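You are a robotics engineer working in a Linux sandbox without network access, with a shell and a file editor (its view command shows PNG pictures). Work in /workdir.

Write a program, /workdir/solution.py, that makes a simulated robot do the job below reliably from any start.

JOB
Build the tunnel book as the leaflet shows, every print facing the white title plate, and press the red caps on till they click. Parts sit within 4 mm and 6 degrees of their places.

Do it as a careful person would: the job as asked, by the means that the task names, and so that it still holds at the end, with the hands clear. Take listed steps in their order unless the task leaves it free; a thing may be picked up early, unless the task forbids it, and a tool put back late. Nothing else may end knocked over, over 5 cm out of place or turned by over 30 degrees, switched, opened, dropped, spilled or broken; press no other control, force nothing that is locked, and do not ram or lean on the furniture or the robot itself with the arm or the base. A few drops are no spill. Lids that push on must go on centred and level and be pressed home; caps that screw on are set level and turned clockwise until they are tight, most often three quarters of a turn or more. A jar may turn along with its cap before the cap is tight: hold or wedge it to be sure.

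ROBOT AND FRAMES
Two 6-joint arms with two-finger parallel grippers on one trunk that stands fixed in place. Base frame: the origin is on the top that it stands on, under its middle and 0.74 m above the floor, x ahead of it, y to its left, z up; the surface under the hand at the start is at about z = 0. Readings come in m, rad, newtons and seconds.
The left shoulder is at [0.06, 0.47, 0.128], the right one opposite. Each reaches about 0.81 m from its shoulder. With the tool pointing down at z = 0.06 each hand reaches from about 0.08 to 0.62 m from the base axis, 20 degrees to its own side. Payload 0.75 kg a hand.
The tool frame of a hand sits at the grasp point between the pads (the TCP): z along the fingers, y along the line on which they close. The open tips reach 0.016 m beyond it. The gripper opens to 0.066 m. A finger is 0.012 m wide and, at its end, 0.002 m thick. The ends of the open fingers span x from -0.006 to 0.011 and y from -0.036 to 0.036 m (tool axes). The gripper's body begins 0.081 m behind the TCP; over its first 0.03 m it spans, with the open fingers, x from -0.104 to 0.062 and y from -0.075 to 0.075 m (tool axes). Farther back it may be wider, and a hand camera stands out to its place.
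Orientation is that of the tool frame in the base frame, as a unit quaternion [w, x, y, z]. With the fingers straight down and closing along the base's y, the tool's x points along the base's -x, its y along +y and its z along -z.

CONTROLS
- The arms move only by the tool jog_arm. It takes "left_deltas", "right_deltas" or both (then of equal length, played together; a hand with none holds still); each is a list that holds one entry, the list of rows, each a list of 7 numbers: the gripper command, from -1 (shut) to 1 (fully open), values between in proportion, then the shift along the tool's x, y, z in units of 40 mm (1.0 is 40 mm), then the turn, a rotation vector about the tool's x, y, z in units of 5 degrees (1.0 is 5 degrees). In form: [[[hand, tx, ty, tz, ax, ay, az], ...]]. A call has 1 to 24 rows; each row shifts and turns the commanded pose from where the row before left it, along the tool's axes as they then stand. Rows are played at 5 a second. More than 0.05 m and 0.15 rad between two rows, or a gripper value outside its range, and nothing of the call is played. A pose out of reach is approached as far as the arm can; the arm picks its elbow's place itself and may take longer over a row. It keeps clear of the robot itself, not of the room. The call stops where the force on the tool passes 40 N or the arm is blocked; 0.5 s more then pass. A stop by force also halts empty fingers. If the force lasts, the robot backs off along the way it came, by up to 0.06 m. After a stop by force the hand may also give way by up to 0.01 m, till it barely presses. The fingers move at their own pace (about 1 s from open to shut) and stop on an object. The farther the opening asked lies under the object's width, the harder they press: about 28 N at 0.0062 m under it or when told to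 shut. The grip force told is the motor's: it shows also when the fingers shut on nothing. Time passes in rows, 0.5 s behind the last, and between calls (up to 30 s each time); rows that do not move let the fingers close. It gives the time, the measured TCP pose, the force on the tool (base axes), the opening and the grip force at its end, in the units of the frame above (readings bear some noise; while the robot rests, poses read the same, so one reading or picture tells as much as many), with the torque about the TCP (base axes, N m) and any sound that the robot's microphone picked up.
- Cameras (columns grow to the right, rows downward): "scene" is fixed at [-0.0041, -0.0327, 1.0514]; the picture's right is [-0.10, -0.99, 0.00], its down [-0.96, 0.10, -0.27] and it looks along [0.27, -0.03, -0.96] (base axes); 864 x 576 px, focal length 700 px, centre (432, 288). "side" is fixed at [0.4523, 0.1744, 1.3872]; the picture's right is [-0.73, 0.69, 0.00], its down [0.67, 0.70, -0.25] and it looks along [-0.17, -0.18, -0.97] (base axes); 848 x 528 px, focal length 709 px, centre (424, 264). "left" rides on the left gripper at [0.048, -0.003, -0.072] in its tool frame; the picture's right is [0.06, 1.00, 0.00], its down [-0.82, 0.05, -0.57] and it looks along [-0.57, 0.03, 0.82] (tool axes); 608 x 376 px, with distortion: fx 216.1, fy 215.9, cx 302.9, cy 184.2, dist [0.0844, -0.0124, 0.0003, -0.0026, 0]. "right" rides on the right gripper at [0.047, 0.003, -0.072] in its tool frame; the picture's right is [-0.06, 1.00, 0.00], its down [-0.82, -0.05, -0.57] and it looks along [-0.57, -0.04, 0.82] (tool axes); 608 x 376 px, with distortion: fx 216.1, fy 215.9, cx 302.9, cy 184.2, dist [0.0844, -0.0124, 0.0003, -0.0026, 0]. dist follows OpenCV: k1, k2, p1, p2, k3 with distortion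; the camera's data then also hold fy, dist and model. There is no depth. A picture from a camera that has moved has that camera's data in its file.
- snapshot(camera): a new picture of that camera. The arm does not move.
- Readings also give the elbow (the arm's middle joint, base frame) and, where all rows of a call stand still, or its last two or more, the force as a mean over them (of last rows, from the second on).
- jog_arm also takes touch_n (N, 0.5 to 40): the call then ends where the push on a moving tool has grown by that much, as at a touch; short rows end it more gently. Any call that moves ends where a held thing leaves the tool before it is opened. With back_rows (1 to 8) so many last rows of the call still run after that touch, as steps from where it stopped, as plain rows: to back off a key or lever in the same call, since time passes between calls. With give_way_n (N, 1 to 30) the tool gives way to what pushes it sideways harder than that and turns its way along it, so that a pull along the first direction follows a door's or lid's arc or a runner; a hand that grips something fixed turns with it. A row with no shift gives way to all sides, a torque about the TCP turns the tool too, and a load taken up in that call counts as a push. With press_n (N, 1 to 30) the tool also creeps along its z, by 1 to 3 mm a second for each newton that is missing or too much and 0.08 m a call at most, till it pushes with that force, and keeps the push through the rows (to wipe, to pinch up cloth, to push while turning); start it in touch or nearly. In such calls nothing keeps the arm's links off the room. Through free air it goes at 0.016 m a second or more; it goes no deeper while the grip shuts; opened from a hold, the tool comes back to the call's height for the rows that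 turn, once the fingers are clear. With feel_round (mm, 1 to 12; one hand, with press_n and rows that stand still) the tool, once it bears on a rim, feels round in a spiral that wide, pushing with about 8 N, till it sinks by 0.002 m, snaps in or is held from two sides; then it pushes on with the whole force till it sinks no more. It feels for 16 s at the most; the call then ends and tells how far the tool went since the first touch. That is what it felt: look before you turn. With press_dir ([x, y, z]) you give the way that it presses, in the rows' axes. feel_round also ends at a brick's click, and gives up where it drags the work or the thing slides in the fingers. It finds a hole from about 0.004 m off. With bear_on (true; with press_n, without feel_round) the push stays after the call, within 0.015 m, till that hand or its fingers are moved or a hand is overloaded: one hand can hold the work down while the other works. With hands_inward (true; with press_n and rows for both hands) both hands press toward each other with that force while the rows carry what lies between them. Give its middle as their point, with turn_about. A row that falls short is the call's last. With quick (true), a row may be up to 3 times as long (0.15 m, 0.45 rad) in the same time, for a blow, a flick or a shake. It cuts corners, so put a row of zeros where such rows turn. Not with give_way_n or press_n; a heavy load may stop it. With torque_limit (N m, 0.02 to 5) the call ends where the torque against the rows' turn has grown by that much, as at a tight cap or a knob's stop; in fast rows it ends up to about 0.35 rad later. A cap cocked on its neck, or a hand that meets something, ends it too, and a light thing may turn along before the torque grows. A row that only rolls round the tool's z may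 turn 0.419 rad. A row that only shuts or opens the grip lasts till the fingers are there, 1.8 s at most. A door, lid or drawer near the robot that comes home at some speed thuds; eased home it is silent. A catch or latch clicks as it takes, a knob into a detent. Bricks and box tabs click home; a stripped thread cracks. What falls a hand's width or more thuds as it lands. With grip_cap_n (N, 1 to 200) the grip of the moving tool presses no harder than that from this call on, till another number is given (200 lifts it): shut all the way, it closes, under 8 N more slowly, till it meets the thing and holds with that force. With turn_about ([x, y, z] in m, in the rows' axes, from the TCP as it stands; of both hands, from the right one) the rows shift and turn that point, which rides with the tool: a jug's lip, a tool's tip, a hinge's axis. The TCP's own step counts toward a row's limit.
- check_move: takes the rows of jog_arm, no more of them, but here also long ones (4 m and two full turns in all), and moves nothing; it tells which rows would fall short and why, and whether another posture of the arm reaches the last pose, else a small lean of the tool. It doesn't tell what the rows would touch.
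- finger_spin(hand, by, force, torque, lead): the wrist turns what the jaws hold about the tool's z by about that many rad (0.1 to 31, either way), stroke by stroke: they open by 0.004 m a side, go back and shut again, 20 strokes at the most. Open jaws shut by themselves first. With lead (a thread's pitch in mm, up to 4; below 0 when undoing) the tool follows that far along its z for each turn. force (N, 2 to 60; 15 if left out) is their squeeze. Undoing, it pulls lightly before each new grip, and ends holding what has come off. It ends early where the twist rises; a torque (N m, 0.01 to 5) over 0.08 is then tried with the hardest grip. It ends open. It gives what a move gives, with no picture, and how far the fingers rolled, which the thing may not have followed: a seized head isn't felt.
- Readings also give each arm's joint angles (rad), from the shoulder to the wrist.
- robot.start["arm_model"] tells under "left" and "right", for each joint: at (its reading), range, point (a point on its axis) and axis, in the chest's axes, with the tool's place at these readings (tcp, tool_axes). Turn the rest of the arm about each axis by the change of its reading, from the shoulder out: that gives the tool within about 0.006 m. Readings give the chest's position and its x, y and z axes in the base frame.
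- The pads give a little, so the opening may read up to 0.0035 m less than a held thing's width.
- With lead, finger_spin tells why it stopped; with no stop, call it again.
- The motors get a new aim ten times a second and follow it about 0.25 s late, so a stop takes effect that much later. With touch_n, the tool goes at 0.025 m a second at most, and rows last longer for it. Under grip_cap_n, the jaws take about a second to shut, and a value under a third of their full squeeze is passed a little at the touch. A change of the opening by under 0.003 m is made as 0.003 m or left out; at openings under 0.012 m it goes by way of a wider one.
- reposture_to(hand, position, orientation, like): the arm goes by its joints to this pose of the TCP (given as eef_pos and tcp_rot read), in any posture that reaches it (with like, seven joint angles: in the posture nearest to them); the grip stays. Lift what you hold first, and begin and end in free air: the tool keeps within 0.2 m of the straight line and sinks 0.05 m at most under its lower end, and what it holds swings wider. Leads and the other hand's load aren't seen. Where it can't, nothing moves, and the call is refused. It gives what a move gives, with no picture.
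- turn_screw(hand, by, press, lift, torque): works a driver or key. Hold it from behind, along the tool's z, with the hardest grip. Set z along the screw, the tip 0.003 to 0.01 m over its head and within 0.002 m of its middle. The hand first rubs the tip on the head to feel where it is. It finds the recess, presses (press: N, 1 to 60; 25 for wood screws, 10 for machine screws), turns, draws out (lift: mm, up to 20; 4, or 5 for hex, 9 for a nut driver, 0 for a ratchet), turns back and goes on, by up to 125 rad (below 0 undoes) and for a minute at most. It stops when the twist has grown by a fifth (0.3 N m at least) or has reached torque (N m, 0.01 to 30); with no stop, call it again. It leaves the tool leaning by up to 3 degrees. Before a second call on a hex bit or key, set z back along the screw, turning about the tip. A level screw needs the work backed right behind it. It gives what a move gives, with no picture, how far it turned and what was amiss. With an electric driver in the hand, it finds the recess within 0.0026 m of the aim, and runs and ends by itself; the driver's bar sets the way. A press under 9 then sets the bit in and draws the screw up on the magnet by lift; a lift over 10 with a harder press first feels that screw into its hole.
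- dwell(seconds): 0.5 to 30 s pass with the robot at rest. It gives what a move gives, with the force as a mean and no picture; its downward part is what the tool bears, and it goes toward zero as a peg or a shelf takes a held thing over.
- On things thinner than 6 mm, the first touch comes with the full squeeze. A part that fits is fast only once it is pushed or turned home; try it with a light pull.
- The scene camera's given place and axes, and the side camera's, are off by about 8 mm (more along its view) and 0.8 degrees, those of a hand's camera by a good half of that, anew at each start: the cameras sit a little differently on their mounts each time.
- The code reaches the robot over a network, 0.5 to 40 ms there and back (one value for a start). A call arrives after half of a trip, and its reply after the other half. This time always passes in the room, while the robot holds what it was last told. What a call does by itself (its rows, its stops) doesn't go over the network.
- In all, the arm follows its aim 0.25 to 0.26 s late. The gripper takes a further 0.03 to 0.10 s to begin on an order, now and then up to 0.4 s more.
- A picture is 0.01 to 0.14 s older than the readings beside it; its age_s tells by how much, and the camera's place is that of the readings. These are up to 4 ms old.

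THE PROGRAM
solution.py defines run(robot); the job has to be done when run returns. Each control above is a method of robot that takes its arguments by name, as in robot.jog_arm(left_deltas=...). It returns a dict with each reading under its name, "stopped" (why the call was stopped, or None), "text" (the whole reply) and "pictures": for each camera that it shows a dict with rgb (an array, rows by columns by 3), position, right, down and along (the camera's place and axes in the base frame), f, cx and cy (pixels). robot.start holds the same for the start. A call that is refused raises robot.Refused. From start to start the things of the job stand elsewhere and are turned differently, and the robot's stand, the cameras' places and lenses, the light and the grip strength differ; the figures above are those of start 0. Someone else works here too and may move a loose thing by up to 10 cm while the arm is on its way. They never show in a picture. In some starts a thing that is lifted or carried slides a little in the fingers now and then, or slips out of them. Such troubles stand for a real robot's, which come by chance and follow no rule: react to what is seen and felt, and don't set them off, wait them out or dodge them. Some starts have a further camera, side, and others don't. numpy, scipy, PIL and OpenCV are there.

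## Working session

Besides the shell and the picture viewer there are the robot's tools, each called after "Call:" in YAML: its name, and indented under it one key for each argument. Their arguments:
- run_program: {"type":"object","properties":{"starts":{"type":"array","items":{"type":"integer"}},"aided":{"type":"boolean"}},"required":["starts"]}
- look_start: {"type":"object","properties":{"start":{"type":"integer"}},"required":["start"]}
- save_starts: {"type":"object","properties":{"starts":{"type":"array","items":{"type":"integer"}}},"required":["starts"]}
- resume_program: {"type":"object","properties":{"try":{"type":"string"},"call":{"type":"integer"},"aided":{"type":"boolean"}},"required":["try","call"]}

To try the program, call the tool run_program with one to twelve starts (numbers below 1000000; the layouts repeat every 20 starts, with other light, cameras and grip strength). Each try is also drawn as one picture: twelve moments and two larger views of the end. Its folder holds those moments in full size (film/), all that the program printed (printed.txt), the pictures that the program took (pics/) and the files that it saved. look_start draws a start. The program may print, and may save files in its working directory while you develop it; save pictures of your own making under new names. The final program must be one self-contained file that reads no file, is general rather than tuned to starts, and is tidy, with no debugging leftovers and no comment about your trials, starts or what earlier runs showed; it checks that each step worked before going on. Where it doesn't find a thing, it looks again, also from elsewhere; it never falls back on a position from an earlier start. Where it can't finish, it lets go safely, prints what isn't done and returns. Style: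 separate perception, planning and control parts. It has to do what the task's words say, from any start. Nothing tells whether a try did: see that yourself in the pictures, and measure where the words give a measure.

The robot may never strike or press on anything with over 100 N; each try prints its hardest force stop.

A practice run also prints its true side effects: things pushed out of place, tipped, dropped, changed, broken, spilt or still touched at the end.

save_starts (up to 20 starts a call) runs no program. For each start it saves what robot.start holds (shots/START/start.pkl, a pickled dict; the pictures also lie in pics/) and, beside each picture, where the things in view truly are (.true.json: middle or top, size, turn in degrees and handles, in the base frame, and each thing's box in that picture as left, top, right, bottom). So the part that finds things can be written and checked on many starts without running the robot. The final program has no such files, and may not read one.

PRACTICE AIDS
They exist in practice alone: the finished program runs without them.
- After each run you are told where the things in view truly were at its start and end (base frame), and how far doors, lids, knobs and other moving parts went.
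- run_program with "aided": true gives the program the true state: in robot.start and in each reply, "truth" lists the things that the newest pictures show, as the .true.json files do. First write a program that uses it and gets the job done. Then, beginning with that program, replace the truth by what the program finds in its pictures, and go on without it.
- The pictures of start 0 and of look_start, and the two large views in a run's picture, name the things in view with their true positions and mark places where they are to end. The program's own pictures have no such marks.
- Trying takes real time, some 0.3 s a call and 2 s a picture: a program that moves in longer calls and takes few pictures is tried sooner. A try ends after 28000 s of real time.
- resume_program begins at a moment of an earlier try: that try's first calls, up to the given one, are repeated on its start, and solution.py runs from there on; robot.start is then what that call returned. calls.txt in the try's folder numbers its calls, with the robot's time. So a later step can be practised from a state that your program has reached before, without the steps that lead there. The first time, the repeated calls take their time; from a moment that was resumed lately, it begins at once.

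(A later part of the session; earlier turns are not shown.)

```bash
cd /workdir && cat src/d_plan.py
```

```text
# ======================================================================================
# Planning: the hand's shape, what stands in its way, and paths between poses
# ======================================================================================

OPEN, TIP = 0.066, 0.016
HAND_BLOCKS = [((-0.030, -0.075, -0.105), (0.030, 0.075, -0.075)), ((-0.030, -0.030, -0.230), (0.030, 0.030, -0.105)),
               ((0.030, -0.014, -0.095), (0.062, 0.014, -0.062)), ((-0.108, -0.024, -0.137), (-0.030, 0.024, -0.096))]
FINGER_SECTIONS = [(TIP, -0.006, 0.006, 0.002), (-0.05, -0.007, 0.028, 0.020), (-0.075, -0.008, 0.020, 0.025)]
LINK_RADIUS = 0.035
TABLE = ((-1.0, -1.0, -0.1), (1.0, 1.0, 0.0))
LEAFLET = moved(Pose((0.21, 0, 0), turn(0.5 * Y)), box_between((0, -0.22, 0), (0.15, 0.22, 0.33)))
TRUNK = [((-0.052, -0.052, 0), (0.052, 0.052, 0.05)), ((-0.05, -0.042, 0), (0.042, 0.042, 0.11)),
         ((-0.15, -0.03, 0), (0.03, 0.03, 1.1))]


def lattice(low, high, spacing):
    """Points on the faces of a block."""
    axes = [np.linspace(a, b, int(np.ceil((b - a) / spacing)) + 1) for a, b in zip(low, high)]
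    points = np.stack(np.meshgrid(*axes, indexing="ij"), -1).reshape(-1, 3)
    return points[((points == low) | (points == high)).any(1)]


def finger_points():
    """Points on the finger of the +y side, when shut; its sections give z, both ends in x, and the thickness."""
    depths, *sizes = np.array(FINGER_SECTIONS[::-1]).T
    sections = [(z, *(np.interp(z, depths, size) for size in sizes)) for z in np.arange(TIP, depths[0], -0.006)]
    return np.array([(x, y, z) for z, back, front, thickness in sections
                     for x in np.linspace(back, front, 5) for y in (0, thickness)])


FINGER, HAND = finger_points(), np.concatenate([lattice(*block, 0.013) for block in HAND_BLOCKS])


def fingers(opening):
    return [(FINGER + Y * opening / 2) * (1, side, 1) for side in (-1, 1)]


def hand_points(opening):
    return np.concatenate(fingers(opening) + [HAND])


def link_boxes(calibration, q):
    """The upper arm and the forearm."""
    joints = calibration.kit().inverse()(calibration.chain.frames(q)[1][[1, 2, 4]])
    boxes = []
    for a, b in zip(joints, joints[1:]):
        along = unit(b - a)
        across = unit(np.cross(Z, along))
        half = np.array([np.linalg.norm(b - a) / 2, 0, 0]) + LINK_RADIUS
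        boxes.append(Box(Pose((a + b) / 2, np.c_[along, across, np.cross(along, across)]), half))
    return boxes


def arm_boxes(calibration, q):
    blocks = HAND_BLOCKS + [((-0.028, -0.055, -0.075), (0.028, 0.055, TIP))]
    return link_boxes(calibration, q) + [moved(calibration.tool(q), box_between(*block)) for block in blocks]


def gap(points, boxes, limit=0.05):
    """The least distance from any of the points to any of the boxes, up to a limit."""
    least = limit
    for pose, half in boxes:
        beyond = np.abs((points - pose.p) @ pose.R) - half
        farthest = np.maximum(np.maximum(beyond[:, 0], beyond[:, 1]), beyond[:, 2])
        near = farthest < least
        if near.any():
            least = min(least, (np.linalg.norm(np.maximum(beyond[near], 0), axis=1) + np.minimum(farthest[near], 0)).min())
    return least


def joint_line(q0, q1, pace=0.08):
    count = int(np.abs((q1 - q0) / (1, 1, 1, 1.6, 1.6, 1.6)).max() / pace) + 1
    return [q0 + (q1 - q0) * k / count for k in range(1, count + 1)]


def tool_line(calibration, q, goal, pace=0.025):
    """Joint angles along a straight move of the tool, or None."""
    start = calibration.tool(q)
    step = start.step_to(goal)
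    count = int(max(np.linalg.norm(step[:3]), 0.25 * np.linalg.norm(step[3:])) / pace) + 1
    path = []
    for k in range(1, count + 1):
        before, q = q, calibration.solve(start.nudged(step * k / count), q)
        if q is None or np.abs(q - before).max() > 1:
            return None
        path.append(q)
    return path


class Part:
    """A piece of the kit, and where it was last seen."""

    def __init__(self, kind, pose, name=None):
        self.kind, self.pose, self.name = kind, pose, name or kind
        self.built = self.snapped = False

    def box(self):
        return moved(self.pose, box_between(*BLOCKS[self.kind]))

    def middle(self):
        return self.box().pose.p

    def points(self):
        return lattice(*BLOCKS[self.kind], 0.01)


class World:
    """What stands where, as boxes in the kit frame."""

    def __init__(self, arms):
        self.arms = arms
        self.parts = [Part("card", Pose((x, RACK_Y, FLOOR_Z))) for x in RACK_X]
        self.parts += [Part("pillar", Pose((x, HOLDER_Y, FLOOR_Z))) for x in np.roll(HOLDER_X, -1)]

    def other(self, arm):
        return self.arms[arm is self.arms[0]]

    def nearest_arm(self, place):
        return self.arms[place[1] < 0]

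    def of_kind(self, kind, built):
        return [part for part in self.parts if part.kind == kind and part.built == built]

    def standing(self, arm, *without):
        """The fixtures, the trunk and the parts that no hand holds."""
        absent = without + tuple(arm.load for arm in self.arms)
        tops = [box_between((*low[:2], high[2] - 0.0002), high) for low, high in (BASE, HOLDER, RACK)]
        return ([box_between(*block) for block in (FENCE, BASE, HOLDER, RACK)] + tops + [LEAFLET]
                + [moved(arm.calibration.kit().inverse(), box_between(*block)) for block in TRUNK]
                + [part.box() for part in self.parts if part not in absent])

    def around(self, arm, *without):
        """All that may be in the way of an arm or its camera, but for board and table."""
        other = self.other(arm)
        return self.standing(arm, *without) + arm_boxes(other.calibration, other.q)

    def empty(self, kind, places):
        """Those slots (x) or holes (x, y) of the base in which no part stands."""
        taken = [part.pose.p for part in self.of_kind(kind, True)]
        return [place for place in places if all(np.abs(p[:np.size(place)] - place).max() > 0.01 for p in taken)]


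FLOORS = [box_between(*block) for block in (TABLE, BOARD)]
SUNK_FLOORS = [moved(Pose(-0.004 * Z), box) for box in FLOORS]
FINISHED_BOOK = box_between((-0.086, -0.084, 0), (0.086, 0.084, CAP_Z + CAP_HEIGHT))


class Room:
    """The free room of one arm with what it carries, among a set of obstacles."""

    LINK = lattice((-1, -1, -1), (1, 1, 1), 0.7)

    def __init__(self, calibration, points, obstacles):
        self.calibration, self.points, self.obstacles = calibration, points, obstacles + FLOORS

    def clearance(self, q):
        forearm = link_boxes(self.calibration, q)[1]
        return gap(np.r_[self.calibration.tool(q)(self.points), forearm.pose(self.LINK * forearm.half)], self.obstacles)

    def free(self, a, b, least):
        """Whether the straight way of the joints between two postures keeps its distance."""
        return all(self.clearance(q) >= least for q in joint_line(a, b, 0.035))

    def raised(self, q, lift):
        """A path up by so much, drawn in towards the shoulder if the arm's reach needs it."""
        tool = self.calibration.tool(q)
        inward = unit((self.calibration.kit().inverse()(self.calibration.chain.points[0]) - tool.p) * (1, 1, 0))
        for back in (0, 0.4, 0.8):
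            path = tool_line(self.calibration, q, tool.shifted(lift * (Z + back * inward))) if lift else [q]
            if path:
                return path
        return None

    def over_the_top(self, start, goal, least):
        """The lowest way up, across and down, as three legs; or None."""
        heights = [self.calibration.tool(q).p[2] for q in (start, goal)]
        for level in (0, 0.08, 0.13, 0.18, 0.215, 0.25, 0.29, 0.34):
            up, down = (self.raised(q, max(0, level - height)) for q, height in zip((start, goal), heights))
            if up and down and min(map(self.clearance, up + down)) >= 0.6 * least:
                if self.free(up[-1], down[-1], min(0.02, 0.9 * self.clearance(up[-1]), 0.9 * self.clearance(down[-1]))
                             if level else 0.02) and min(self.clearance(up[-1]), self.clearance(down[-1])) > 0.012:
                    return [up, joint_line(up[-1], down[-1]), down[-2::-1] + [goal]]
        return None

    def detour(self, start, goal, least):
        """A way by random postures, grown from both ends until they meet; or None."""
        chance = np.random.default_rng(0)
        trees = [[[start]], [[goal]]]
        for count in range(400):
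            tree, far = trees[count % 2], trees[1 - count % 2]
            route = tree[chance.integers(len(tree))]
            q = route[-1] + chance.normal(size=6) * chance.choice((0.05, 0.15, 0.3))
            if not (self.calibration.chain.allows(q) and self.clearance(q) > 1.5 * least and self.free(route[-1], q, least)):
                continue
            tree.append(route + [q])
            nearest = min(far, key=lambda other: np.abs(other[-1] - q).sum())
            if self.free(q, nearest[-1], least):
                stops = (tree[-1] + nearest[::-1])[::1 - 2 * (count % 2)]
                legs = []
                while len(stops) > 1:
                    k = max(k for k in range(1, len(stops)) if k == 1 or self.free(stops[0], stops[k], least))
                    legs.append(joint_line(stops[0], stops[k], 0.04))
                    stops = stops[k:]
                return legs
        return None

    def path(self, start, goal):
        """Joint angles from one posture to another that keep their distance, with a halt at each corner; or None."""
        least = min(0.012, self.clearance(start) - 0.001, self.clearance(goal) - 0.001)
        legs = self.over_the_top(start, goal, least) or self.detour(start, goal, least)
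        return legs and [q for leg in legs for q in leg + leg[-1:] * (len(leg) > 1)]


def ease(arm, tool, opening, obstacles, rise=0.04):
    """How comfortably an arm holds its tool at a pose and rises from it: 1 at best, 0 where it can't."""
    if tool.R[2, 2] > -0.68:
        return 0.0
    q = arm.calibration.solve(tool)
    top = q if q is None else arm.calibration.solve(tool.shifted(rise * Z), q)
    if top is None or abs(top[5] - q[5]) > 1:
        return 0.0
    tips = tool(np.concatenate(fingers(opening)))
    if gap(tips, FLOORS) < 0.0005:
        return 0.0
    tips = np.concatenate([tips + lift * rise * Z for lift in (0, 0.5, 1)])
    body = Room(arm.calibration, HAND, obstacles)
    return max(0.0, min(1.0, gap(tips, obstacles + SUNK_FLOORS) / 0.0055, min(body.clearance(q), body.clearance(top)) / 0.016,
                        (top[2] - 0.2) / 0.35, (3.1 - abs(q[5])) / 0.25))


def viewpoints(arm, target, distance, azimuths, obstacles):
    """Tool poses from which the camera looks down on a point, above the fingers in its picture; the best first."""
    found = []
    for farther, lean in [(farther, lean) for farther in (0, 0.04, 0.09) for lean in (10, 25, 40)]:
        for azimuth in azimuths:
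            axes = leaning(azimuth, lean)
            sight = axes @ arm.calibration.mount.R @ unit((0, -0.47, 1))
            tool = Pose(target - (distance + farther) * sight - axes @ arm.calibration.mount.p, axes)
            if not hidden(target - (distance + farther) * sight, np.array([target]), obstacles)[0]:
                if ease(arm, tool, OPEN, obstacles, 0) > 0.9 and gap(tool(hand_points(OPEN)), obstacles + FLOORS) > 0.012:
                    roll = abs(arm.calibration.solve(tool)[5] - arm.q[5])
                    found.append((25 * farther + lean / 15 + 0.2 * roll, tool))
        if len(found) > 3:
            break
    return [tool for _, tool in sorted(found, key=lambda entry: entry[0])]


# --------------------------------------------------------------------------------------
# Grasps, and transfers of the loose parts
# --------------------------------------------------------------------------------------

WIDTHS = {"card": 2 * CARD_HALF[0], "pillar": 2 * PILLAR_RADIUS, "rail": 2 * RAIL_HALF[1], "cap": 2 * CAP_RADIUS}
OPENINGS = {"card": 0.020, "pillar": 0.032, "rail": 0.044, "cap": 0.030}
RISES = {"card": 0.04, "pillar": 0.10, "rail": 0.04, "cap": 0.04}
SPINS = {kind: [Pose(R=turn(Z * angle)) for angle in np.radians(np.arange(0, 360, pace))]
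         for kind, pace in (("pillar", 15), ("rail", 180), ("cap", 20))}
Transfer = namedtuple("Transfer", "ease arm part grasp source place")


def tip_grasp(lean, along=0.0, spare=0.002):
    """The tool's pose on a low part that it holds by its fingertips, which end just above the part's bottom."""
    axes = leaning(0, lean)
    height = spare + 0.004 * abs(axes[2, 2]) + 0.006 * abs(axes[2, 0]) if abs(lean) < 45 else 0.008
    return Pose((along, 0, height) - axes[:, 2] * (TIP - 0.004), axes)


def stem_grasp(lean, depth):
    """The tool's pose low on a pillar, whose axis passes so far beyond the TCP; the camera sees the foot from the side."""
    axes = leaning(0, -lean)
    return Pose(0.038 * Z - depth * axes[:, 2], axes)


def drag_direction(arm, place, tilt, obstacles):
    """The way in which to tilt and drag a pillar at its hole: as nearly round the shoulder as there is room for."""
    radial = unit((place.p - arm.shoulder) * (1, 1, 0))
    points = arm.shape()
    points = points[(place @ arm.held.inverse())(points)[:, 2] > place.p[2] + 0.02]

    def room(angle):
        tilted = Pose((*place.p[:2], BASE_Z), turn(np.cross(Z, turn(Z * angle) @ radial) * tilt) @ place.R)
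        tool = tilted @ arm.held.inverse()
        q = arm.calibration.solve(tool, arm.q)
        return -1 if q is None else min(0.006, Room(arm.calibration, points, obstacles).clearance(q)) - 0.003 * abs(np.cos(angle))

    return turn(Z * max(np.radians((90, -90, 65, -65, 115, -115)), key=room)) @ radial


FITTING_GRASPS = {"pillar": [stem_grasp(35, 0.006)], "rail": [tip_grasp(lean) for lean in (0, 15, 30)],
                  "cap": [tip_grasp(lean, spare=0.003) for lean in (0, 15, 25, 35)]}
CARRYING_GRASPS = {"pillar": FITTING_GRASPS["pillar"],
                   "rail": [tip_grasp(lean, along, spare) for spare in (0.002, 0.004) for along in (0, 0.025, -0.025)
                            for lean in (0, 15, 30, -15)],
                   "cap": [tip_grasp(lean) for lean in (0, 20, 35, -20, 50, -50, 140, -140, 90, 70, 110, 180)]}


class Mover:
    """Works out how a loose part gets to its seat: at once, or by way of a place on the table in front of the board."""

    GOOD, FAIR = 0.85, 0.3

    def __init__(self, world, part):
        self.world, self.part, self.kind = world, part, part.kind
        self.known = {}

    def best(self, arm, grasp, poses, extra=()):
        """The easiest of some poses of the part for a grasp, with its ease."""
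        key = (arm.side, id(grasp), len(extra), np.array([np.c_[pose.R, pose.p] for pose in poses]).tobytes())
            bearers = self.world.of_kind("pillar", True) + self.world.of_kind("rail", True) if poses[0].p[2] > RAIL_Z + 0.004 else []
            obstacles = self.world.standing(arm, self.part, *bearers) + list(extra)
            level = [pose for pose in poses if self.kind == "rail" or abs(pose.R[2, 1]) < 0.1]
            eases = [ease(arm, pose @ grasp, OPENINGS[self.kind], obstacles) for pose in level]
            rolls = [abs(arm.calibration.solve(pose @ grasp)[5]) if value else 0 for pose, value in zip(level, eases)]
            slants = [abs(np.sin(2 * np.arccos(np.clip(pose.R[2, 2], -1, 1)))) for pose in level]
            choice = np.argmax(eases - 0.01 * np.array(rolls) - 0.3 * np.array(slants)) if level else None
            self.known[key] = (eases[choice], level[choice]) if level else (0.0, None)

    def transfer(self, grasps, source, places, extra=()):
        """The first good transfer by either arm from a pose to one of the places, else the best that is fair."""
        fair = []
        for grasp in grasps:
            for arm in sorted(self.world.arms, key=lambda arm: np.linalg.norm(arm.shoulder - places[0].p)):
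                taking, spun = self.best(arm, grasp, [source @ spin for spin in SPINS[self.kind]], extra)
                if taking >= self.FAIR:
                    giving, place = self.best(arm, grasp, places)
                    fair.append(Transfer(min(taking, giving), arm, self.part, grasp, spun, place))
                    if fair[-1].ease >= self.GOOD:
                        return fair[-1]
        return max((transfer for transfer in fair if transfer.ease >= self.FAIR), key=lambda t: t.ease, default=None)

    def direct(self, source, seat, extra=()):
        if source.R[2, 2] < 0.995:
            return None
        return self.transfer(FITTING_GRASPS[self.kind], source, [seat @ spin for spin in SPINS[self.kind]], extra)

    def spots(self):
        """Free places for the part on the table in front of the board."""
        arm = self.world.arms[0]
        obstacles = self.world.standing(arm, self.part) + [box_between(*BOARD)]
        middle = arm.calibration.kit().inverse().p[1]
        if self.kind == "rail":
            spots = [Pose((x, middle + y, 0), turn(Z * np.pi / 2)) for y in (0.03, 0.06, 0, 0.09, -0.04, -0.08, -0.15)
                     for x in (-0.185, -0.2, -0.175)]
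        else:
            spots = [Pose((x, middle + y, 0)) for y in (-0.13, -0.17, 0.15, 0.19, 0.11, -0.09, -0.05, 0.05, 0, -0.21)
                     for x in (-0.185, -0.225)]
        return [spot for spot in spots if gap(spot(self.part.points()), obstacles) > 0.017]

    def settings(self, rest):
        """Poses in which to let go of the part so that it comes to rest as given."""
        tilts = np.radians((0, 10, -10) if self.kind == "cap" else (0,))
        return [(rest @ spin @ Pose(R=turn(Y * tilt))).shifted(Z * (0.0005 + 0.01 * abs(tilt)))
                for tilt in tilts for spin in SPINS[self.kind]]

    def relay(self, seat):
        """A transfer that brings the part nearer to a pose from which it can be fitted; or None."""
        grasps, source = CARRYING_GRASPS[self.kind], self.part.pose
        spots = [spot for spot in self.spots() if np.linalg.norm(spot.p - source.p) > 0.01 or source.R[2, 2] < 0.9]
        for least in (self.GOOD, self.FAIR):
            for spot in spots:
                there = self.transfer(grasps, source, self.settings(spot))
                onward = there and self.direct(spot, seat)
                if onward and onward.ease >= least:
                    return there
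        if source.R[2, 2] > 0.9 or self.kind != "cap":
            return next(filter(None, (self.transfer(grasps, source, self.settings(spot)) for spot in spots)), None)
        for spot in spots:
            for azimuth in range(0, 360, 45):
                lying = cap_resting(spot.p, heading(azimuth))
                there = self.transfer(grasps, source, self.settings(lying))
                onward = there and self.transfer(grasps, lying, self.settings(spot))
                if onward and onward.ease >= self.GOOD:
                    return there
        return None
```

```bash
cd /workdir && cat src/c_parts.py
```

```text
# --------------------------------------------------------------------------------------
# The parts' outlines, each in its own frame
# --------------------------------------------------------------------------------------

PIN = revolved([(PIN_RADIUS, PILLAR_HEIGHT), (PIN_RADIUS, PIN_TOP - 0.003), (PIN_TIP_RADIUS, PIN_TOP)])
CAP = revolved([(CAP_RADIUS, 0)] + [(CAP_RADIUS * np.cos(a), CAP_WALL + (CAP_HEIGHT - CAP_WALL) * np.sin(a))
                                    for a in np.radians([0, 20, 40, 60, 80])])


def card_outline(eye):
    parts = [silhouette(corners(*BLOCKS["card"]), eye, 70, ANY)]
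    if abs(eye[0]) < 0.01:
        ends = [np.array([0, s * CARD_HALF[1], CARD_HEIGHT]) for s in (-1, 1)]
        parts += [line(end - 0.0005 * X, end + 0.0005 * X, 3, Y, ANY) for end in ends]
    return join(parts)


def pillar_outline(eye):
    bearing, distance = np.arctan2(eye[1], eye[0]), np.hypot(eye[0], eye[1])
    parts = [arc(Z * PILLAR_HEIGHT, PILLAR_RADIUS, 24, -1, ANY, bearing, 1.5 * np.pi), silhouette(PIN, eye, 24, WARMTH)]
    if distance > 1.2 * PILLAR_RADIUS:
        parts.append(cylinder_sides(PILLAR_RADIUS, 0, PILLAR_HEIGHT, eye, 36, ANY))
        parts.append(arc(np.zeros(3), PILLAR_RADIUS, 20, -1, ANY, bearing, 2 * np.arccos(PILLAR_RADIUS / distance)))
    return join(parts)


def pin_outline(eye):
    """The part of a pin that stands above the rail."""
    return silhouette(np.maximum(PIN, (-1, -1, PILLAR_HEIGHT + RAIL_HEIGHT - 0.002)), eye, 30, WARMTH)


def rail_outline(eye):
    holes = [arc(np.array([s * RAIL_HOLE_X, 0, RAIL_HEIGHT]), RAIL_HOLE_RADIUS, 12, 1, ANY) for s in (-1, 1)]
    ends = [np.array([s * RAIL_HALF[0], 0, RAIL_HEIGHT * (s * eye[0] < RAIL_HALF[0])]) for s in (-1, 1)]
    return join([silhouette(corners(*BLOCKS["rail"]), eye, 70, ANY)] + holes
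                + [line(end - 0.013 * Y, end + 0.013 * Y, 6, X, ANY) for end in ends])


def cap_outline(eye):
    parts = [silhouette(CAP, eye, 48, REDNESS)]
    if unit(eye)[2] < -0.35:
        parts.append(arc(np.zeros(3), CAP_BORE, 16, 1, RED))
    return join(parts)


def base_outline(eye, slots, holes):
    parts = [arc(np.r_[hole, BASE_Z], HOLE_RADIUS, 20, 1, WARMTH) for hole in holes]
    parts += [line((*a, BASE_Z), (*b, BASE_Z), 5, -normal, BLUE) for a, b, normal in rectangle_sides(*PLATE)]
    for x in slots:
        for s in (-1, 1):
            lip = np.array([x + s * SLOT_HALF[0], 0, BASE_Z - SLOT_CHAMFER])
            parts.append(line(lip - 0.052 * Y, lip + 0.052 * Y, 8, s * X, WARMTH))
    return join(parts)


OUTLINES = {"card": card_outline, "pillar": pillar_outline, "rail": rail_outline, "cap": cap_outline}


# --------------------------------------------------------------------------------------
# Finding the parts
# --------------------------------------------------------------------------------------

def merit(fit):
    return fit.agreeing - 0.4 * fit.tried


def convincing(fit, share=0.6):
    return fit.agreeing >= max(15, share * fit.tried)


def board_grey(view, boxes):
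    """The colour of the grey board in a view, which tells the light and the camera's cast."""
    axes = np.linspace(BOARD[0][:2], BOARD[1][:2], 60)[1:-1].T
    points = np.stack(np.meshgrid(*axes, FLOOR_Z), -1).reshape(-1, 3)
    points = points[view.sees(points, boxes) & (gaps(points, boxes) > 0.004)]
    return np.median(view.colours(points), 0) if len(points) > 30 else np.full(3, view.smooth.mean())


def gaps(points, boxes):
    return np.min([(np.abs((points - pose.p) @ pose.R) - half).max(-1) for pose, half in boxes], 0)


def read_prints(view, boxes):
    """For each print, the rack's slot that holds it, and how far the worst colour is from its print."""
    patch = np.array([(-CARD_HALF[0], s * y, z) for s in (-1, 1)
                      for y in np.linspace(0.030, 0.048, 4) for z in np.linspace(0.085, 0.096, 4)])
    seen = np.array([np.median(view.colours(patch + (x, RACK_Y, FLOOR_Z)), 0) for x in RACK_X])
    ratios = np.log(np.maximum(seen, 1))[None] - np.log(board_grey(view, boxes) * list(PRINTS.values()))[:, None]
    ratios -= np.log(np.maximum(seen, 1)).mean() - np.log(board_grey(view, boxes) * list(PRINTS.values())).mean()
    distances = np.linalg.norm(ratios - 0.7 * ratios.mean(-1, keepdims=True), axis=-1)
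    prints, slots = linear_sum_assignment(distances ** 2)
    return slots, distances[prints, slots].max()


class Floor:
    """What some views show on board and table, seen from above: how red and how brown each spot is."""

    CELL = 0.002
    LOW, HIGH = np.array([-0.34, -0.56]), np.array([0.30, 0.42])

    def __init__(self, views, boxes):
        axes = [np.arange(a, b, self.CELL) for a, b in zip(self.LOW, self.HIGH)]
        self.grid = np.stack(np.meshgrid(*axes, 0.0, indexing="ij"), -1)[:, :, 0]
        self.grid[..., 2] = floor_under(self.grid) + 0.008
        points = self.grid.reshape(-1, 3)
        free = np.flatnonzero(gaps(points, boxes) > 0.002)
        sums = np.zeros((len(points), 3))
        for view in views:
            cells = free[view.sees(points[free])]
            cells = cells[~hidden(view.pose.p, points[cells], boxes)]
            grey = board_grey(view, boxes)
            red, green, blue = (view.colours(points[cells]) * grey.mean() / grey).T
            tint, warmth = np.array([red + blue - 2 * green, red - green]) / (red + green + blue + 30)
            weight = unit(view.pose.p - points[cells])[:, 2] ** 4 / (view.pose.p[2] - points[cells, 2])
            sums[cells] += weight[:, None] * np.c_[np.ones(len(cells)), tint > 0.22, (tint > 0) & (tint < 0.22) & (warmth > 0.03)]
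        weights, red, brown = np.moveaxis(sums.reshape(self.grid.shape).astype(np.float32), -1, 0)
        self.seen = (weights > 0.2).astype(np.float32)
        self.red, self.brown = (self.seen * field / np.maximum(weights, 1e-6) for field in (red, brown))

    def caps(self):
        """The middles of the red spots of a cap's size."""
        disc = cv2.getStructuringElement(cv2.MORPH_ELLIPSE, (9, 9)).astype(np.float32)
        cover = cv2.GaussianBlur(cv2.filter2D(self.red, -1, disc / disc.sum()), (0, 0), 1)
        found = []
        while cover.max() > 0.4 and len(found) < 8:
            i, j = np.unravel_index(cover.argmax(), cover.shape)
            found.append(self.grid[i, j].copy())
            cv2.circle(cover, (int(j), int(i)), 8, 0, -1)
        return found

    def rails(self):
        """The poses of the brown bars of a rail's size, as if lying flat."""
        axis = np.arange(-50, 51) * self.CELL
        yaws = np.radians(np.arange(0, 180, 4))
        brown, found = self.brown.copy(), []
        while len(found) < 2:
            best = (0.45, None)
            for yaw in yaws:
                local = np.abs(np.stack(np.meshgrid(axis, axis, 0, indexing="ij"), -1)[:, :, 0] @ turn(Z * yaw))[..., :2]
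                inside, around = ((local < np.add(RAIL_HALF, margin)).all(-1) for margin in (0, 0.008))
                stencil = (inside - 0.4 * (around & ~inside)) / inside.sum()
                score = cv2.filter2D(brown, -1, stencil.astype(np.float32), borderType=cv2.BORDER_CONSTANT)
                i, j = np.unravel_index(score.argmax(), score.shape)
                if score[i, j] > best[0]:
                    best = score[i, j], Pose(self.grid[i, j] - 0.008 * Z, turn(Z * yaw))
            if best[1] is None:
                break
            found.append(best[1])
            brown[(np.abs((self.grid - best[1].p) @ best[1].R)[..., :2] < np.add(RAIL_HALF, 0.002)).all(-1)] = 0
        return found


def rail_rests(flat):
    """The ways a rail may rest at a place: flat, or tipped over an edge of the board."""
    rests = [Pose((*flat.p[:2], z), flat.R) for z in (0, FLOOR_Z) if z in floor_under(flat(0.3 * corners(*BLOCKS["rail"])))]
    for (a, _, normal) in rectangle_sides(*BOARD):
        hinge = Pose((*a, FLOOR_Z))
        level = Pose((*flat.p[:2], FLOOR_Z), flat.R)
        beyond = (level(corners(*BLOCKS["rail"])) - hinge.p) @ normal
        if beyond.mean() > -0.008 and beyond.min() < 0.005:
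            for scale in (0.8, 1.0, 1.25):
                tip = np.arcsin(min(0.7, scale * FLOOR_Z / beyond.max()))
                rests.append(Pose(hinge.p, turn(np.cross(Z, normal) * tip)) @ hinge.inverse() @ level)
    return rests


def see_rail(view, flat, boxes):
    """The pose of a loose rail in a close view, given roughly where it lies."""
    fits = []
    for rest in rail_rests(flat):
        steps = sweep((0.008, 0.008, 0, 0, 0, 0.1), [0.002] * 3 + [0.02] * 3)
        prior = trust((0.005, 0.005, 0.002), (0.06, 0.02, 0.1), rest.R)
        for start in search_thing([view], rail_outline, rest, rest, steps, 2, 2.5):
            fits.append(fit_thing([view], rail_outline, start, boxes, prior, (5, 3, 2, 1.5)))
    return max(fits, key=merit)


def cap_resting(middle, axis):
    """The pose of a cap with its middle above a place and its dome along an axis; its y axis is level."""
    across = unit(np.cross(Z, axis)) if abs(axis[2]) < 0.9 else Y
    height = floor_under(middle) + (CAP_RADIUS if abs(axis[2]) < 0.9 else CAP_HEIGHT / 2)
    return Pose(np.r_[middle[:2], height] - axis * CAP_HEIGHT / 2, np.c_[np.cross(across, axis), across, axis])


def see_cap(view, middle, boxes):
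    """The pose of a loose cap in a close view from above: upright, upside down or on its side."""
    fits = []
    for axis in [Z, -Z] + [heading(azimuth) for azimuth in range(0, 360, 30)]:
        rest = cap_resting(middle, axis)
        frame = Pose(rest(Z * CAP_HEIGHT / 2))
        start, = search_thing([view], cap_outline, rest, frame, level_sweep(0.004, 0.001), 1, 2.5)
        prior = trust((0.003, 0.003, 0.0007), (0.01, 0.01, 0.3 if axis[2] == 0 else 0.01))
        fits.append(fit_thing([view], cap_outline, start, boxes, prior, (4, 3, 2, 1.5), start(Z * CAP_HEIGHT / 2)))
    return max(fits, key=merit)


def see_again(view, kind, pose, boxes):
    """The pose of a loose part that ought to lie within a few millimetres of where it was seen."""
    prior = trust((0.003, 0.003, 0.001), (0.01, 0.01, 0.02))
    starts = [pose] + search_thing([view], OUTLINES[kind], pose, Pose(pose.p), level_sweep(0.004, 0.001), 2)
    return max((fit_thing([view], OUTLINES[kind], start, boxes, prior, (4, 3, 2, 1.5)) for start in starts), key=merit)


def squared(held):
    """A pose in the hand, set midway between the pads and parallel to them."""
    across = held.R[:, np.abs(held.R[1]).argmax()]
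    return Pose(held.p * (1, 0, 1), turn(np.cross(across * np.sign(across[1]), Y)) @ held.R)


def see_in_hand(views, tool, kind, held, boxes):
    """Where a gripped part is: it may have slid along the pads and turned between them, and a round one may rock."""
    outline_from, pinch = OUTLINES[kind], Pose(tool(Z * 0.008), tool.R)
    rock = 0.05 if kind == "pillar" else 0.02
    prior = trust((0.003, 0.0006, 0.003), (rock, 0.1, 0.01), tool.R)

    def fitted(start):
        return fit_thing(views, outline_from, start, boxes, prior, (5, 3, 2, 1.5), pinch.p)

    fits = [fitted(tool @ held), fitted(tool @ squared(held))]
    for scale, share in ((1, 0.85), (3, 0.7)):
        if convincing(max(fits, key=merit), share):
            break
        steps = scatter((0.002 * scale, 0.0004, 0.002 * scale, rock, 0.04 * scale, 0), 4000 * scale)
        fits += map(fitted, search_thing(views, outline_from, tool @ squared(held), pinch, steps, 4, 2))
    return max(fits, key=merit)


def see_base(view, slots, holes, boxes):
    """Where the base, which has some play in its fence, stands in a view."""
    prior = trust((0.0012, 0.0012, 0.0004), (0.002, 0.002, 0.006))
    fit = fit_thing([view], lambda eye: base_outline(eye, slots, holes), Pose(), boxes, prior, (4, 3, 2, 1.5))
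    return fit.pose if convincing(fit) else Pose()


def see_standing(view, part, outline_from, boxes):
    """Where a part stands in a slot or hole, in which it may lean a little."""
    foot = Pose(part.p + 0.009 * Z)
    prior = trust((0.001, 0.001, 0.002), (0.02, 0.02, 0.01))
    steps = sweep((0, 0, 0, 0.05, 0.05, 0), [0.007] * 6)
    return max((fit_thing([view], outline_from, start, boxes, prior, (3, 2, 1.5), foot.p)
                for start in search_thing([view], outline_from, part, foot, steps, 2)), key=merit)


def see_pin(view, pillar, outline_from, boxes):
    """How a pillar stands in its hole, chiefly by its pin."""
    foot, steps = Pose(pillar.p), sweep((0, 0, 0, 0.06, 0.06, 0), [0.006] * 6)
    prior = trust((0.0015, 0.0015, 0.0003), (0.02, 0.02, 0.001))
    return max((fit_thing([view], outline_from, start, boxes, prior, (3, 2, 1.5))
                for start in search_thing([view], outline_from, pillar, foot, steps, 3)), key=merit)


def see_hole(view, hole, boxes):
    """The middle of an empty hole in the base's top, which may lie a little off its place."""
    rim = arc(np.zeros(3), HOLE_RADIUS, 30, 1, WARMTH)
    start, = search_thing([view], lambda eye: rim, Pose(hole), Pose(hole), level_sweep(0.003, 0.001), 1)
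    fit = fit_thing([view], lambda eye: rim, start, boxes, trust((0.002, 0.002, 0.0002), 0.001), (3, 2, 1.5))
    dbg('  hole', fit.agreeing, fit.tried, (fit.pose.p - hole) * 1e3)
    return fit.pose.p if convincing(fit, 0.45) else hole
```

```bash
cd /workdir && cat src/b_vision.py
```

```text
# ======================================================================================
# Perception: pictures, outlines, and the fit of one to the other
# ======================================================================================

WARMTH, BLUE, RED, REDNESS, ANY = range(5)
Outline = namedtuple("Outline", "points tangents sides channels")
Outline.__doc__ = "Points on edges, with the side on which the named colour channel is higher."
Box = namedtuple("Box", "pose half")


def join(outlines):
    return Outline(*(np.concatenate(field) for field in zip(*outlines)))


def placed(outline, pose):
    return Outline(pose(outline.points), outline.tangents @ pose.R.T, outline.sides @ pose.R.T,
                   outline.channels)


def line(a, b, count, side, channel):
    a, b = np.array(a, float), np.array(b, float)
    points = a + np.outer((np.arange(count) + 0.5) / count, b - a)
    return Outline(points, np.tile(unit(b - a), (count, 1)), np.tile(side, (count, 1)).astype(float),
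                   np.full(count, channel))


def arc(centre, radius, count, outward, channel, middle=0.0, span=2 * np.pi):
    angles = middle + span * ((np.arange(count) + 0.5) / count - 0.5)
    spokes = np.c_[np.cos(angles), np.sin(angles), np.zeros(count)]
    return Outline(centre + radius * spokes, np.cross(Z, spokes), outward * spokes, np.full(count, channel))


def rectangle_sides(low, high):
    """The ends and the outward normal of each side of a rectangle."""
    (x0, y0), (x1, y1) = low[:2], high[:2]
    return [((x0, y0), (x0, y1), -X), ((x1, y0), (x1, y1), X),
            ((x0, y0), (x1, y0), -Y), ((x0, y1), (x1, y1), Y)]


def block_outline(block, eye, spacing, channel):
    """The silhouette of a low block against what it stands on."""
    lines = []
    for a, b, normal in rectangle_sides(*block):
        z = block[0][2] if (eye[:2] - a) @ normal[:2] > 0 else block[1][2]
        count = max(4, int(np.linalg.norm(np.subtract(b, a)) / spacing))
        lines.append(line((*a, z), (*b, z), count, -normal, channel))
    return join(lines)


def cylinder_sides(radius, z0, z1, eye, count, channel):
    """The two silhouette lines of a cylinder about the z axis."""
    bearing = np.arctan2(eye[1], eye[0])
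    spread = np.arccos(min(1.0, radius / max(np.hypot(eye[0], eye[1]), 1e-9)))
    spokes = [np.array([np.cos(a), np.sin(a), 0]) for a in (bearing - spread, bearing + spread)]
    return join([line(radius * s + Z * z0, radius * s + Z * z1, count, -s, channel) for s in spokes])


def silhouette(solid, eye, count, channel):
    """The outline of a convex solid, given by points on it."""
    middle = solid.mean(0)
    ahead = unit(middle - eye)
    right = unit(np.cross(ahead, np.eye(3)[np.abs(ahead).argmin()]))
    rays = solid - eye
    flat = rays @ np.c_[right, np.cross(ahead, right)] / (rays @ ahead)[:, None]
    ring = cv2.convexHull(flat.astype(np.float32), returnPoints=False)[:, 0]
    ring = np.r_[ring, ring[0]]
    lengths = np.r_[0, np.cumsum(np.linalg.norm(np.diff(flat[ring], axis=0), axis=1))]
    marks = (np.arange(count) + 0.5) / count * lengths[-1]
    k = np.searchsorted(lengths, marks) - 1
    a, b = solid[ring[k]], solid[ring[k + 1]]
    points = a + (b - a) * ((marks - lengths[k]) / np.diff(lengths)[k])[:, None]
    return Outline(points, unit(b - a), middle - points, np.full(count, channel))


def revolved(profile):
    """Points on a solid of revolution about the z axis, given by radii and heights."""
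    return np.concatenate([arc(Z * height, radius, 40, 1, ANY).points for radius, height in profile])


def corners(low, high):
    return np.stack(np.meshgrid(*zip(low, high), indexing="ij"), -1).reshape(-1, 3)


def box_between(low, high):
    return Box(Pose(np.add(low, high) / 2), np.subtract(high, low) / 2)


def moved(pose, box):
    return Box(pose @ box.pose, box.half)


def hidden(eye, points, boxes):
    """Which points lie behind a box. A box doesn't hide what lies on or in itself."""
    result = np.zeros(len(points), bool)
    for pose, half in boxes:
        origin, ends = (eye - pose.p) @ pose.R, (points - pose.p) @ pose.R
        rays = np.where(np.abs(ends - origin) < 1e-9, 1e-9, ends - origin)
        t0, t1 = (-half - origin) / rays, (half - origin) / rays
        enter, leave = np.minimum(t0, t1).max(1), np.maximum(t0, t1).min(1)
        result |= (enter < leave) & (enter > 0) & (enter < 1) & (np.abs(ends) > half + 0.002).any(1)
    return result


class View:
    """A picture with the pose of its camera."""

    def __init__(self, picture, pose):
        self.pose = pose
        self.rgb = np.asarray(picture["rgb"])
        self.focal = np.array([picture["f"], picture.get("fy", picture["f"])])
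        self.centre = np.array([picture["cx"], picture["cy"]])
        self.lens = np.array(picture.get("dist", np.zeros(5)), float)
        self.smooth = cv2.GaussianBlur(self.rgb.astype(np.float32), (0, 0), 0.8)
        self.range = np.zeros(self.rgb.shape[:2], np.float32)
        self.range[4:-4, 4:-4] = 10.0

    def project(self, points):
        local = (np.asarray(points, float) - self.pose.p) @ self.pose.R
        depth = np.maximum(local[..., 2], 1e-3)
        x, y = local[..., 0] / depth, local[..., 1] / depth
        k1, k2, p1, p2, k3 = self.lens
        r2 = np.minimum(x * x + y * y, 4.0)
        gain = 1 + r2 * (k1 + r2 * (k2 + r2 * k3))
        bent = np.stack([x * gain + 2 * p1 * x * y + p2 * (r2 + 2 * x * x),
                         y * gain + p1 * (r2 + 2 * y * y) + 2 * p2 * x * y], -1)
        return bent * self.focal + self.centre

    def rays(self, pixels):
        pixels = np.asarray(pixels, float)
        matrix = np.array([[self.focal[0], 0, self.centre[0]], [0, self.focal[1], self.centre[1]], [0, 0, 1]])
        flat = cv2.undistortPointsIter(pixels.reshape(-1, 1, 2), matrix, self.lens, None, None, (3, 30, 1e-6))
        flat = flat.reshape(pixels.shape)
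        return unit(np.concatenate([flat, np.ones(flat.shape[:-1] + (1,))], -1) @ self.pose.R.T)

    def on_level(self, pixels, z):
        rays = self.rays(pixels)
        return self.pose.p + rays * ((z - self.pose.p[2]) / np.minimum(rays[..., 2], -1e-3))[..., None]

    @staticmethod
    def sample(image, pixels, interpolation=cv2.INTER_LINEAR):
        """The image's values at an array of pixels of any shape."""
        count = pixels.size // 2
        grid = np.resize(np.clip(pixels, -100, 2000).astype(np.float32), (count // 256 + 1, 256, 2))
        values = cv2.remap(image, grid, None, interpolation).reshape(-1, *image.shape[2:])
        return values[:count].reshape(pixels.shape[:-1] + image.shape[2:])

    def colours(self, points):
        return self.sample(self.smooth, self.project(points))

    def depths(self, points):
        return (points - self.pose.p) @ self.pose.R[:, 2]

    def shows(self, points, pixels):
        depths = self.depths(points)
        return (depths > 0.02) & (depths < self.sample(self.range, pixels, cv2.INTER_NEAREST))

    def sees(self, points, boxes=()):
        return self.shows(points, self.project(points)) & ~hidden(self.pose.p, points, boxes)

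    def blank_out(self, solids, margin):
        """Leave out what lies behind these convex sets of points."""
        cover = np.full_like(self.range, 10.0)
        for depth, k in sorted(((float(self.depths(solid).min()), k) for k, solid in enumerate(solids)), reverse=True):
            hull = cv2.convexHull(np.clip(self.project(solids[k]), -3000, 3000).astype(np.int32))
            cv2.fillConvexPoly(cover, hull, depth)
            cv2.polylines(cover, [hull], True, depth, 2 * margin)
        self.range = np.minimum(self.range, cover)

    def normals(self, outline):
        """Where an outline's points fall in the picture, and the normals to their high side."""
        pixels = self.project(outline.points)
        along = unit(self.project(outline.points + 1e-4 * outline.tangents) - pixels)
        normals = along[..., ::-1] * (-1, 1)
        side = ((self.project(outline.points + 1e-4 * outline.sides) - pixels) * normals).sum(-1)
        return pixels, normals * np.where(side < 0, -1, 1)[..., None]

    @staticmethod
    def strength(change, channels):
        """How well a change of colour across an edge suits the edge's channel."""
        red, green, blue = np.moveaxis(change, -1, 0)
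        contrast = np.sqrt((red ** 2 + green ** 2 + blue ** 2) / 3 + (red - blue) ** 2 + (red - green) ** 2)
        return np.choose(channels, [red - blue, blue, red, red - green, contrast])

    def support(self, outline, shifts, rotations, width):
        """How well the picture bears out an outline at each of many poses, from -1 to 1."""
        points, tangents, sides = (np.einsum("nij,pj->npi", rotations, field) for field in outline[:3])
        points = points + shifts[:, None]
        pixels, normals = self.normals(Outline(points, tangents, sides, None))
        change = self.sample(self.smooth, pixels + width * normals) - self.sample(self.smooth, pixels - width * normals)
        strength = self.strength(change, outline.channels)
        return (strength / (np.abs(strength) + 25) * self.shows(points, pixels)).mean(1)

    def edge_profiles(self, outline, reach):
        """The strength of the expected edge across each outline point, at half-pixel steps."""
        pixels, normals = self.normals(outline)
        offsets = np.arange(-reach - 1, reach + 1.01, 0.5)
        across = pixels[:, None] + offsets[None, :, None] * normals[:, None]
        along = np.c_[-normals[:, 1], normals[:, 0]][:, None]
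        colours = np.mean([self.sample(self.smooth, across + s * along, cv2.INTER_CUBIC) for s in (-0.8, 0, 0.8)], 0)
        return pixels, normals, offsets[1:-1], self.strength(colours[:, 2:] - colours[:, :-2], outline.channels[:, None])

    def match(self, outline, reach, boxes=()):
        """The outline points that have an edge within reach: points, edge pixels, normals, number tried."""
        shown = self.sees(outline.points, boxes)
        outline = Outline(*(field[shown] for field in outline))
        if not shown.any():
            return outline.points, np.zeros((0, 2)), np.zeros((0, 2)), 0
        pixels, normals, offsets, strength = self.edge_profiles(outline, reach)
        before, here, after = strength[:, :-2], strength[:, 1:-1], strength[:, 2:]
        peaks = np.where((here >= before) & (here > after), here, 0)
        rows = np.arange(len(peaks))
        best = np.argmax(peaks * np.exp(-0.5 * (offsets[1:-1] / reach) ** 2), 1)
        a, b, c = before[rows, best], here[rows, best], after[rows, best]
        shift = offsets[1:-1][best] + 0.25 * (a - c) / np.minimum(a - 2 * b + c, -1e-6)
        found = peaks[rows, best] > 3.0
        return outline.points[found], (pixels + shift[:, None] * normals)[found], normals[found], len(rows)

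    def misfit(self, points, edges, normals, pivot):
        """How far the edges lie from the points (px), and how a nudge of the points moves them."""
        pixels = self.project(points)
        slope = np.stack([((self.project(points + 1e-5 * axis) - pixels) * normals).sum(1) / 1e-5
                          for axis in np.eye(3)], 1)
        return ((edges - pixels) * normals).sum(1), np.c_[slope, np.cross(points - pivot, slope)]


Fit = namedtuple("Fit", "pose information agreeing tried")
EDGE_NOISE = 0.6


def edge_equations(misses, slopes, reach):
    weights = 1 / (1 + (misses / (0.22 * reach)) ** 2) / EDGE_NOISE ** 2
    return slopes.T @ (slopes * weights[:, None]), slopes.T @ (weights * misses)


def fit_camera(view, outline_from, boxes, prior, reaches):
    """Move a view's camera so that a known outline lies on the picture's edges."""
    start = view.pose
    for reach in reaches:
        points, edges, normals, tried = view.match(outline_from(view.pose.p), reach, boxes)
        for _ in range(3):
            misses, slopes = view.misfit(points, edges, normals, view.pose.p)
            information, pull = edge_equations(misses, -slopes, reach)
            view.pose = view.pose.nudged(np.linalg.solve(information + prior, pull + prior @ view.pose.step_to(start)))
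    return Fit(view.pose, information, int((np.abs(misses) < 0.8).sum()), tried)


def fit_thing(views, outline_from, start, boxes, prior, reaches, pivot=None):
    """Move a thing so that its outline lies on the edges of one or more pictures.

    The prior tells how far the thing may shift and turn about the pivot, a point of the kit frame.
    """
    first = pose = Pose(start.p if pivot is None else pivot)
    thing = first.inverse() @ start
    for reach in reaches:
        matches = [view.match(placed(outline_from((pose @ thing).inverse()(view.pose.p)), pose @ thing), reach, boxes)
                   for view in views]
        own = [pose.inverse()(match[0]) for match in matches]
        for _ in range(3):
            terms = [view.misfit(pose(points), match[1], match[2], pose.p)
                     for view, points, match in zip(views, own, matches)]
            misses, slopes = (np.concatenate(field) for field in zip(*terms))
            information, pull = edge_equations(misses, slopes, reach)
            pose = pose.nudged(np.linalg.solve(information + prior, pull + prior @ pose.step_to(first)))
    return Fit(pose @ thing, information, int((np.abs(misses) < 0.8).sum()), sum(match[3] for match in matches))


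def search_thing(views, outline_from, start, frame, steps, count=3, width=1.5):
    """The best of many poses of a thing, each a step of shifts along and turns about a frame's axes."""
    turns = Rotation.from_rotvec(steps[:, 3:] @ frame.R.T).as_matrix()
    shifts, rotations = frame.p + steps[:, :3] @ frame.R.T + turns @ (start.p - frame.p), turns @ start.R
    scores = np.zeros(len(steps))
    for view in views:
        outline = outline_from(start.inverse()(view.pose.p))
        for part in np.array_split(np.arange(len(steps)), len(steps) // 2000 + 1):
            scores[part] += view.support(outline, shifts[part], rotations[part], width)
    return [Pose(shifts[k], rotations[k]) for k in np.argsort(-scores)[:count]]


def sweep(reaches, paces):
    """A grid of steps that go so far either way in each of the six coordinates."""
    axes = [np.arange(-count, count + 1) * pace for pace, count in zip(paces, np.round(np.divide(reaches, paces)))]
    return np.stack(np.meshgrid(*axes, indexing="ij"), -1).reshape(-1, 6)


def level_sweep(reach, pace):
    return sweep((reach, reach, 0, 0, 0, 0), [pace] * 6)


def scatter(spreads, count):
    """Random steps with these spreads in the six coordinates."""
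    return np.random.default_rng(0).normal(size=(count, 6)) * spreads


def trust(shifts, turns, axes=np.eye(3)):
    """The information matrix of a pose known to within these shifts and turns along the given axes."""
    frame = np.kron(np.eye(2), axes)
    return frame @ np.diag(1 / np.r_[np.broadcast_to(shifts, 3), np.broadcast_to(turns, 3)] ** 2) @ frame.T


# --------------------------------------------------------------------------------------
# The kit's fixtures, and the calibration of an arm against them
# --------------------------------------------------------------------------------------

def fixture_outline(eye, slots=(), holes=HOLES):
    """The edges of base, holder, rack and board as seen from a place, with the empty slots and holes."""
    parts = [block_outline(HOLDER, eye, 0.015, WARMTH), block_outline(RACK, eye, 0.015, WARMTH)]
    parts += [arc(np.r_[hole, BASE_Z], HOLE_RADIUS, 14, 1, WARMTH) for hole in holes]
    parts += [line((*a, BASE_Z), (*b, BASE_Z), 5, -normal, BLUE) for a, b, normal in rectangle_sides(*PLATE)]
    parts += [line((*a, FLOOR_Z), (*b, FLOOR_Z), 30, normal, ANY) for a, b, normal in rectangle_sides(*BOARD)]
    for rim, top in zip(rectangle_sides(*FENCE), rectangle_sides(*BASE)):
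        slopes = [((a - eye[:2]) @ normal[:2]) / (eye[2] - z) for (a, _, normal), z in ((rim, FENCE[1][2]), (top, BASE_Z))]
        (a, b, normal), z = (rim, FLOOR_Z) if slopes[0] < 0 else (rim, FENCE[1][2]) if slopes[0] > slopes[1] else (top, BASE_Z)
        parts.append(line((*a, z), (*b, z), 14, -normal, WARMTH))
    for x in slots:
        for s in (-1, 1):
            lip = np.array([x + s * SLOT_HALF[0], 0, BASE_Z - SLOT_CHAMFER])
            parts.append(line(lip - 0.052 * Y, lip + 0.052 * Y, 8, s * X, WARMTH))
    return join(parts)


def search_kit(view):
    """Where the kit stands in the frame of a view that looks down on it, to a few millimetres."""
    cell, size = 0.003, 360
    axis = (np.arange(size) - size // 2) * cell
    middle = view.on_level(view.centre, 0.033)
    grid = np.stack(np.broadcast_arrays(middle[0] + axis[:, None], middle[1] + axis[None], 0.033), -1)
    pixels = view.project(grid)
    colours = view.sample(view.smooth, pixels)
    shown = cv2.erode(view.shows(grid, pixels).astype(np.uint8), np.ones((5, 5), np.uint8))
    warmth = cv2.GaussianBlur((colours[..., 0] - colours[..., 2]) / (colours.sum(-1) + 60), (0, 0), 1.3)
    slope = np.stack(np.gradient(warmth), -1) * shown[..., None]
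    slope = (slope / (np.linalg.norm(slope, axis=-1, keepdims=True) + 0.012)).astype(np.float32)
    outline = join([block_outline(block, Z, 0.004, WARMTH) for block in (FENCE, HOLDER, RACK)]
                   + [arc(np.r_[hole, 0], HOLE_RADIUS, 14, 1, WARMTH) for hole in HOLES])
    half, best = 120, (-1.0, None)
    for yaw in np.radians(np.arange(-24, 24.1, 2)):
        for scale in (0.95, 1.0, 1.05):
            turned = placed(outline, Pose(R=turn(Z * yaw)))
            cells = np.round(turned.points[:, :2] * scale / cell).astype(int) + half
            stencil = np.zeros((2 * half + 1, 2 * half + 1, 2), np.float32)
            stencil[cells[:, 0], cells[:, 1]] = turned.sides[:, :2]
            score = cv2.matchTemplate(slope, stencil, cv2.TM_CCORR)
            i, j = np.unravel_index(score.argmax(), score.shape)
            if score[i, j] > best[0]:
                best = score[i, j], Pose(grid[i + half, j + half] * (1, 1, 0), turn(Z * yaw))
    return best[1]


class Calibration:
    """Where an arm's tool and camera truly are in the kit frame, given its motors' readings.

    The unknowns are the kit's place and turn, the joints' offsets, the sag of shoulder and
    elbow, and the error of the camera's mount.
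    """

    KIT, OFFSETS, SAG, MOUNT = slice(0, 6), slice(6, 12), slice(12, 14), slice(14, 20)
    SPREAD = np.r_[0.04, 0.04, 0.002, 0.002, 0.002, 0.05, 0.001, [0.03] * 5, 0.004, 0.004, [0.006] * 3, [0.008] * 3]
    UNMODELLED = np.diag(np.r_[[0.0003] * 3, [0.0015] * 3] ** 2)

    def __init__(self, chain, mount):
        self.chain, self.mount = chain, mount
        self.restart(Pose())

    def restart(self, kit):
        self.expected = np.zeros(20)
        self.expected[self.KIT] = Pose().step_to(kit)
        self.expected[self.SAG] = -0.002, 0.010
        self.values = self.expected.copy()
        self.covariance = np.diag(self.SPREAD ** 2)
        self.sightings = []

    def bend(self, q, values):
        """How far the links stand from the motors' angles."""
        bend = values[self.OFFSETS].copy()
        bend[1:3] += values[self.SAG] * (np.sin(q[1] + 0.2), np.sin(q[1] + q[2]))
        return bend

    def kit(self):
        return Pose().nudged(self.values[self.KIT])

    def tool(self, q, values=None):
        values = self.values if values is None else values
        return Pose().nudged(values[self.KIT]).inverse() @ self.chain.pose(q + self.bend(q, values))

    def camera(self, q, values=None):
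        values = self.values if values is None else values
        return self.tool(q, values) @ self.mount.nudged(values[self.MOUNT])

    def solve(self, tool, seed=None):
        """The motor angles that truly bring the tool to a pose, or None."""
        target = self.kit() @ tool
        seed = self.chain.usual_posture(target) if seed is None else seed
        links = self.chain.solve(target, seed + self.bend(seed, self.values))
        if links is None:
            return None
        q = links - self.bend(links - self.bend(links, self.values), self.values)
        return q if self.chain.allows(q) else None

    def slopes(self, q):
        camera = self.camera(q)
        return np.stack([camera.step_to(self.camera(q, self.values + 1e-4 * e)) / 1e-4 for e in np.eye(20)], 1)

    def camera_doubt(self, q):
        """The covariance of the camera's predicted pose."""
        slopes = self.slopes(q)
        return slopes @ self.covariance @ slopes.T + self.UNMODELLED

    def add(self, q, fit):
        """Take in a camera pose that was measured against the kit."""
        doubt = np.linalg.inv(fit.information + trust(0.05, 0.2)) + self.UNMODELLED
        self.sightings.append((q, fit.pose, np.linalg.inv(doubt), self.slopes(q)))
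        if len(self.sightings) < 8:
            self.sightings = [(q, pose, weight, self.slopes(q)) for q, pose, weight, _ in self.sightings]
        for _ in range(2):
            information = np.diag(1 / self.SPREAD ** 2)
            pull = information @ (self.expected - self.values)
            for q, pose, weight, slopes in self.sightings:
                miss = self.camera(q).step_to(pose)
                weight = weight / (1 + miss @ weight @ miss / 25) if len(self.sightings) > 4 else weight
                information += slopes.T @ weight @ slopes
                pull += slopes.T @ weight @ miss
            self.covariance = np.linalg.inv(information)
            self.values = self.values + self.covariance @ pull
```

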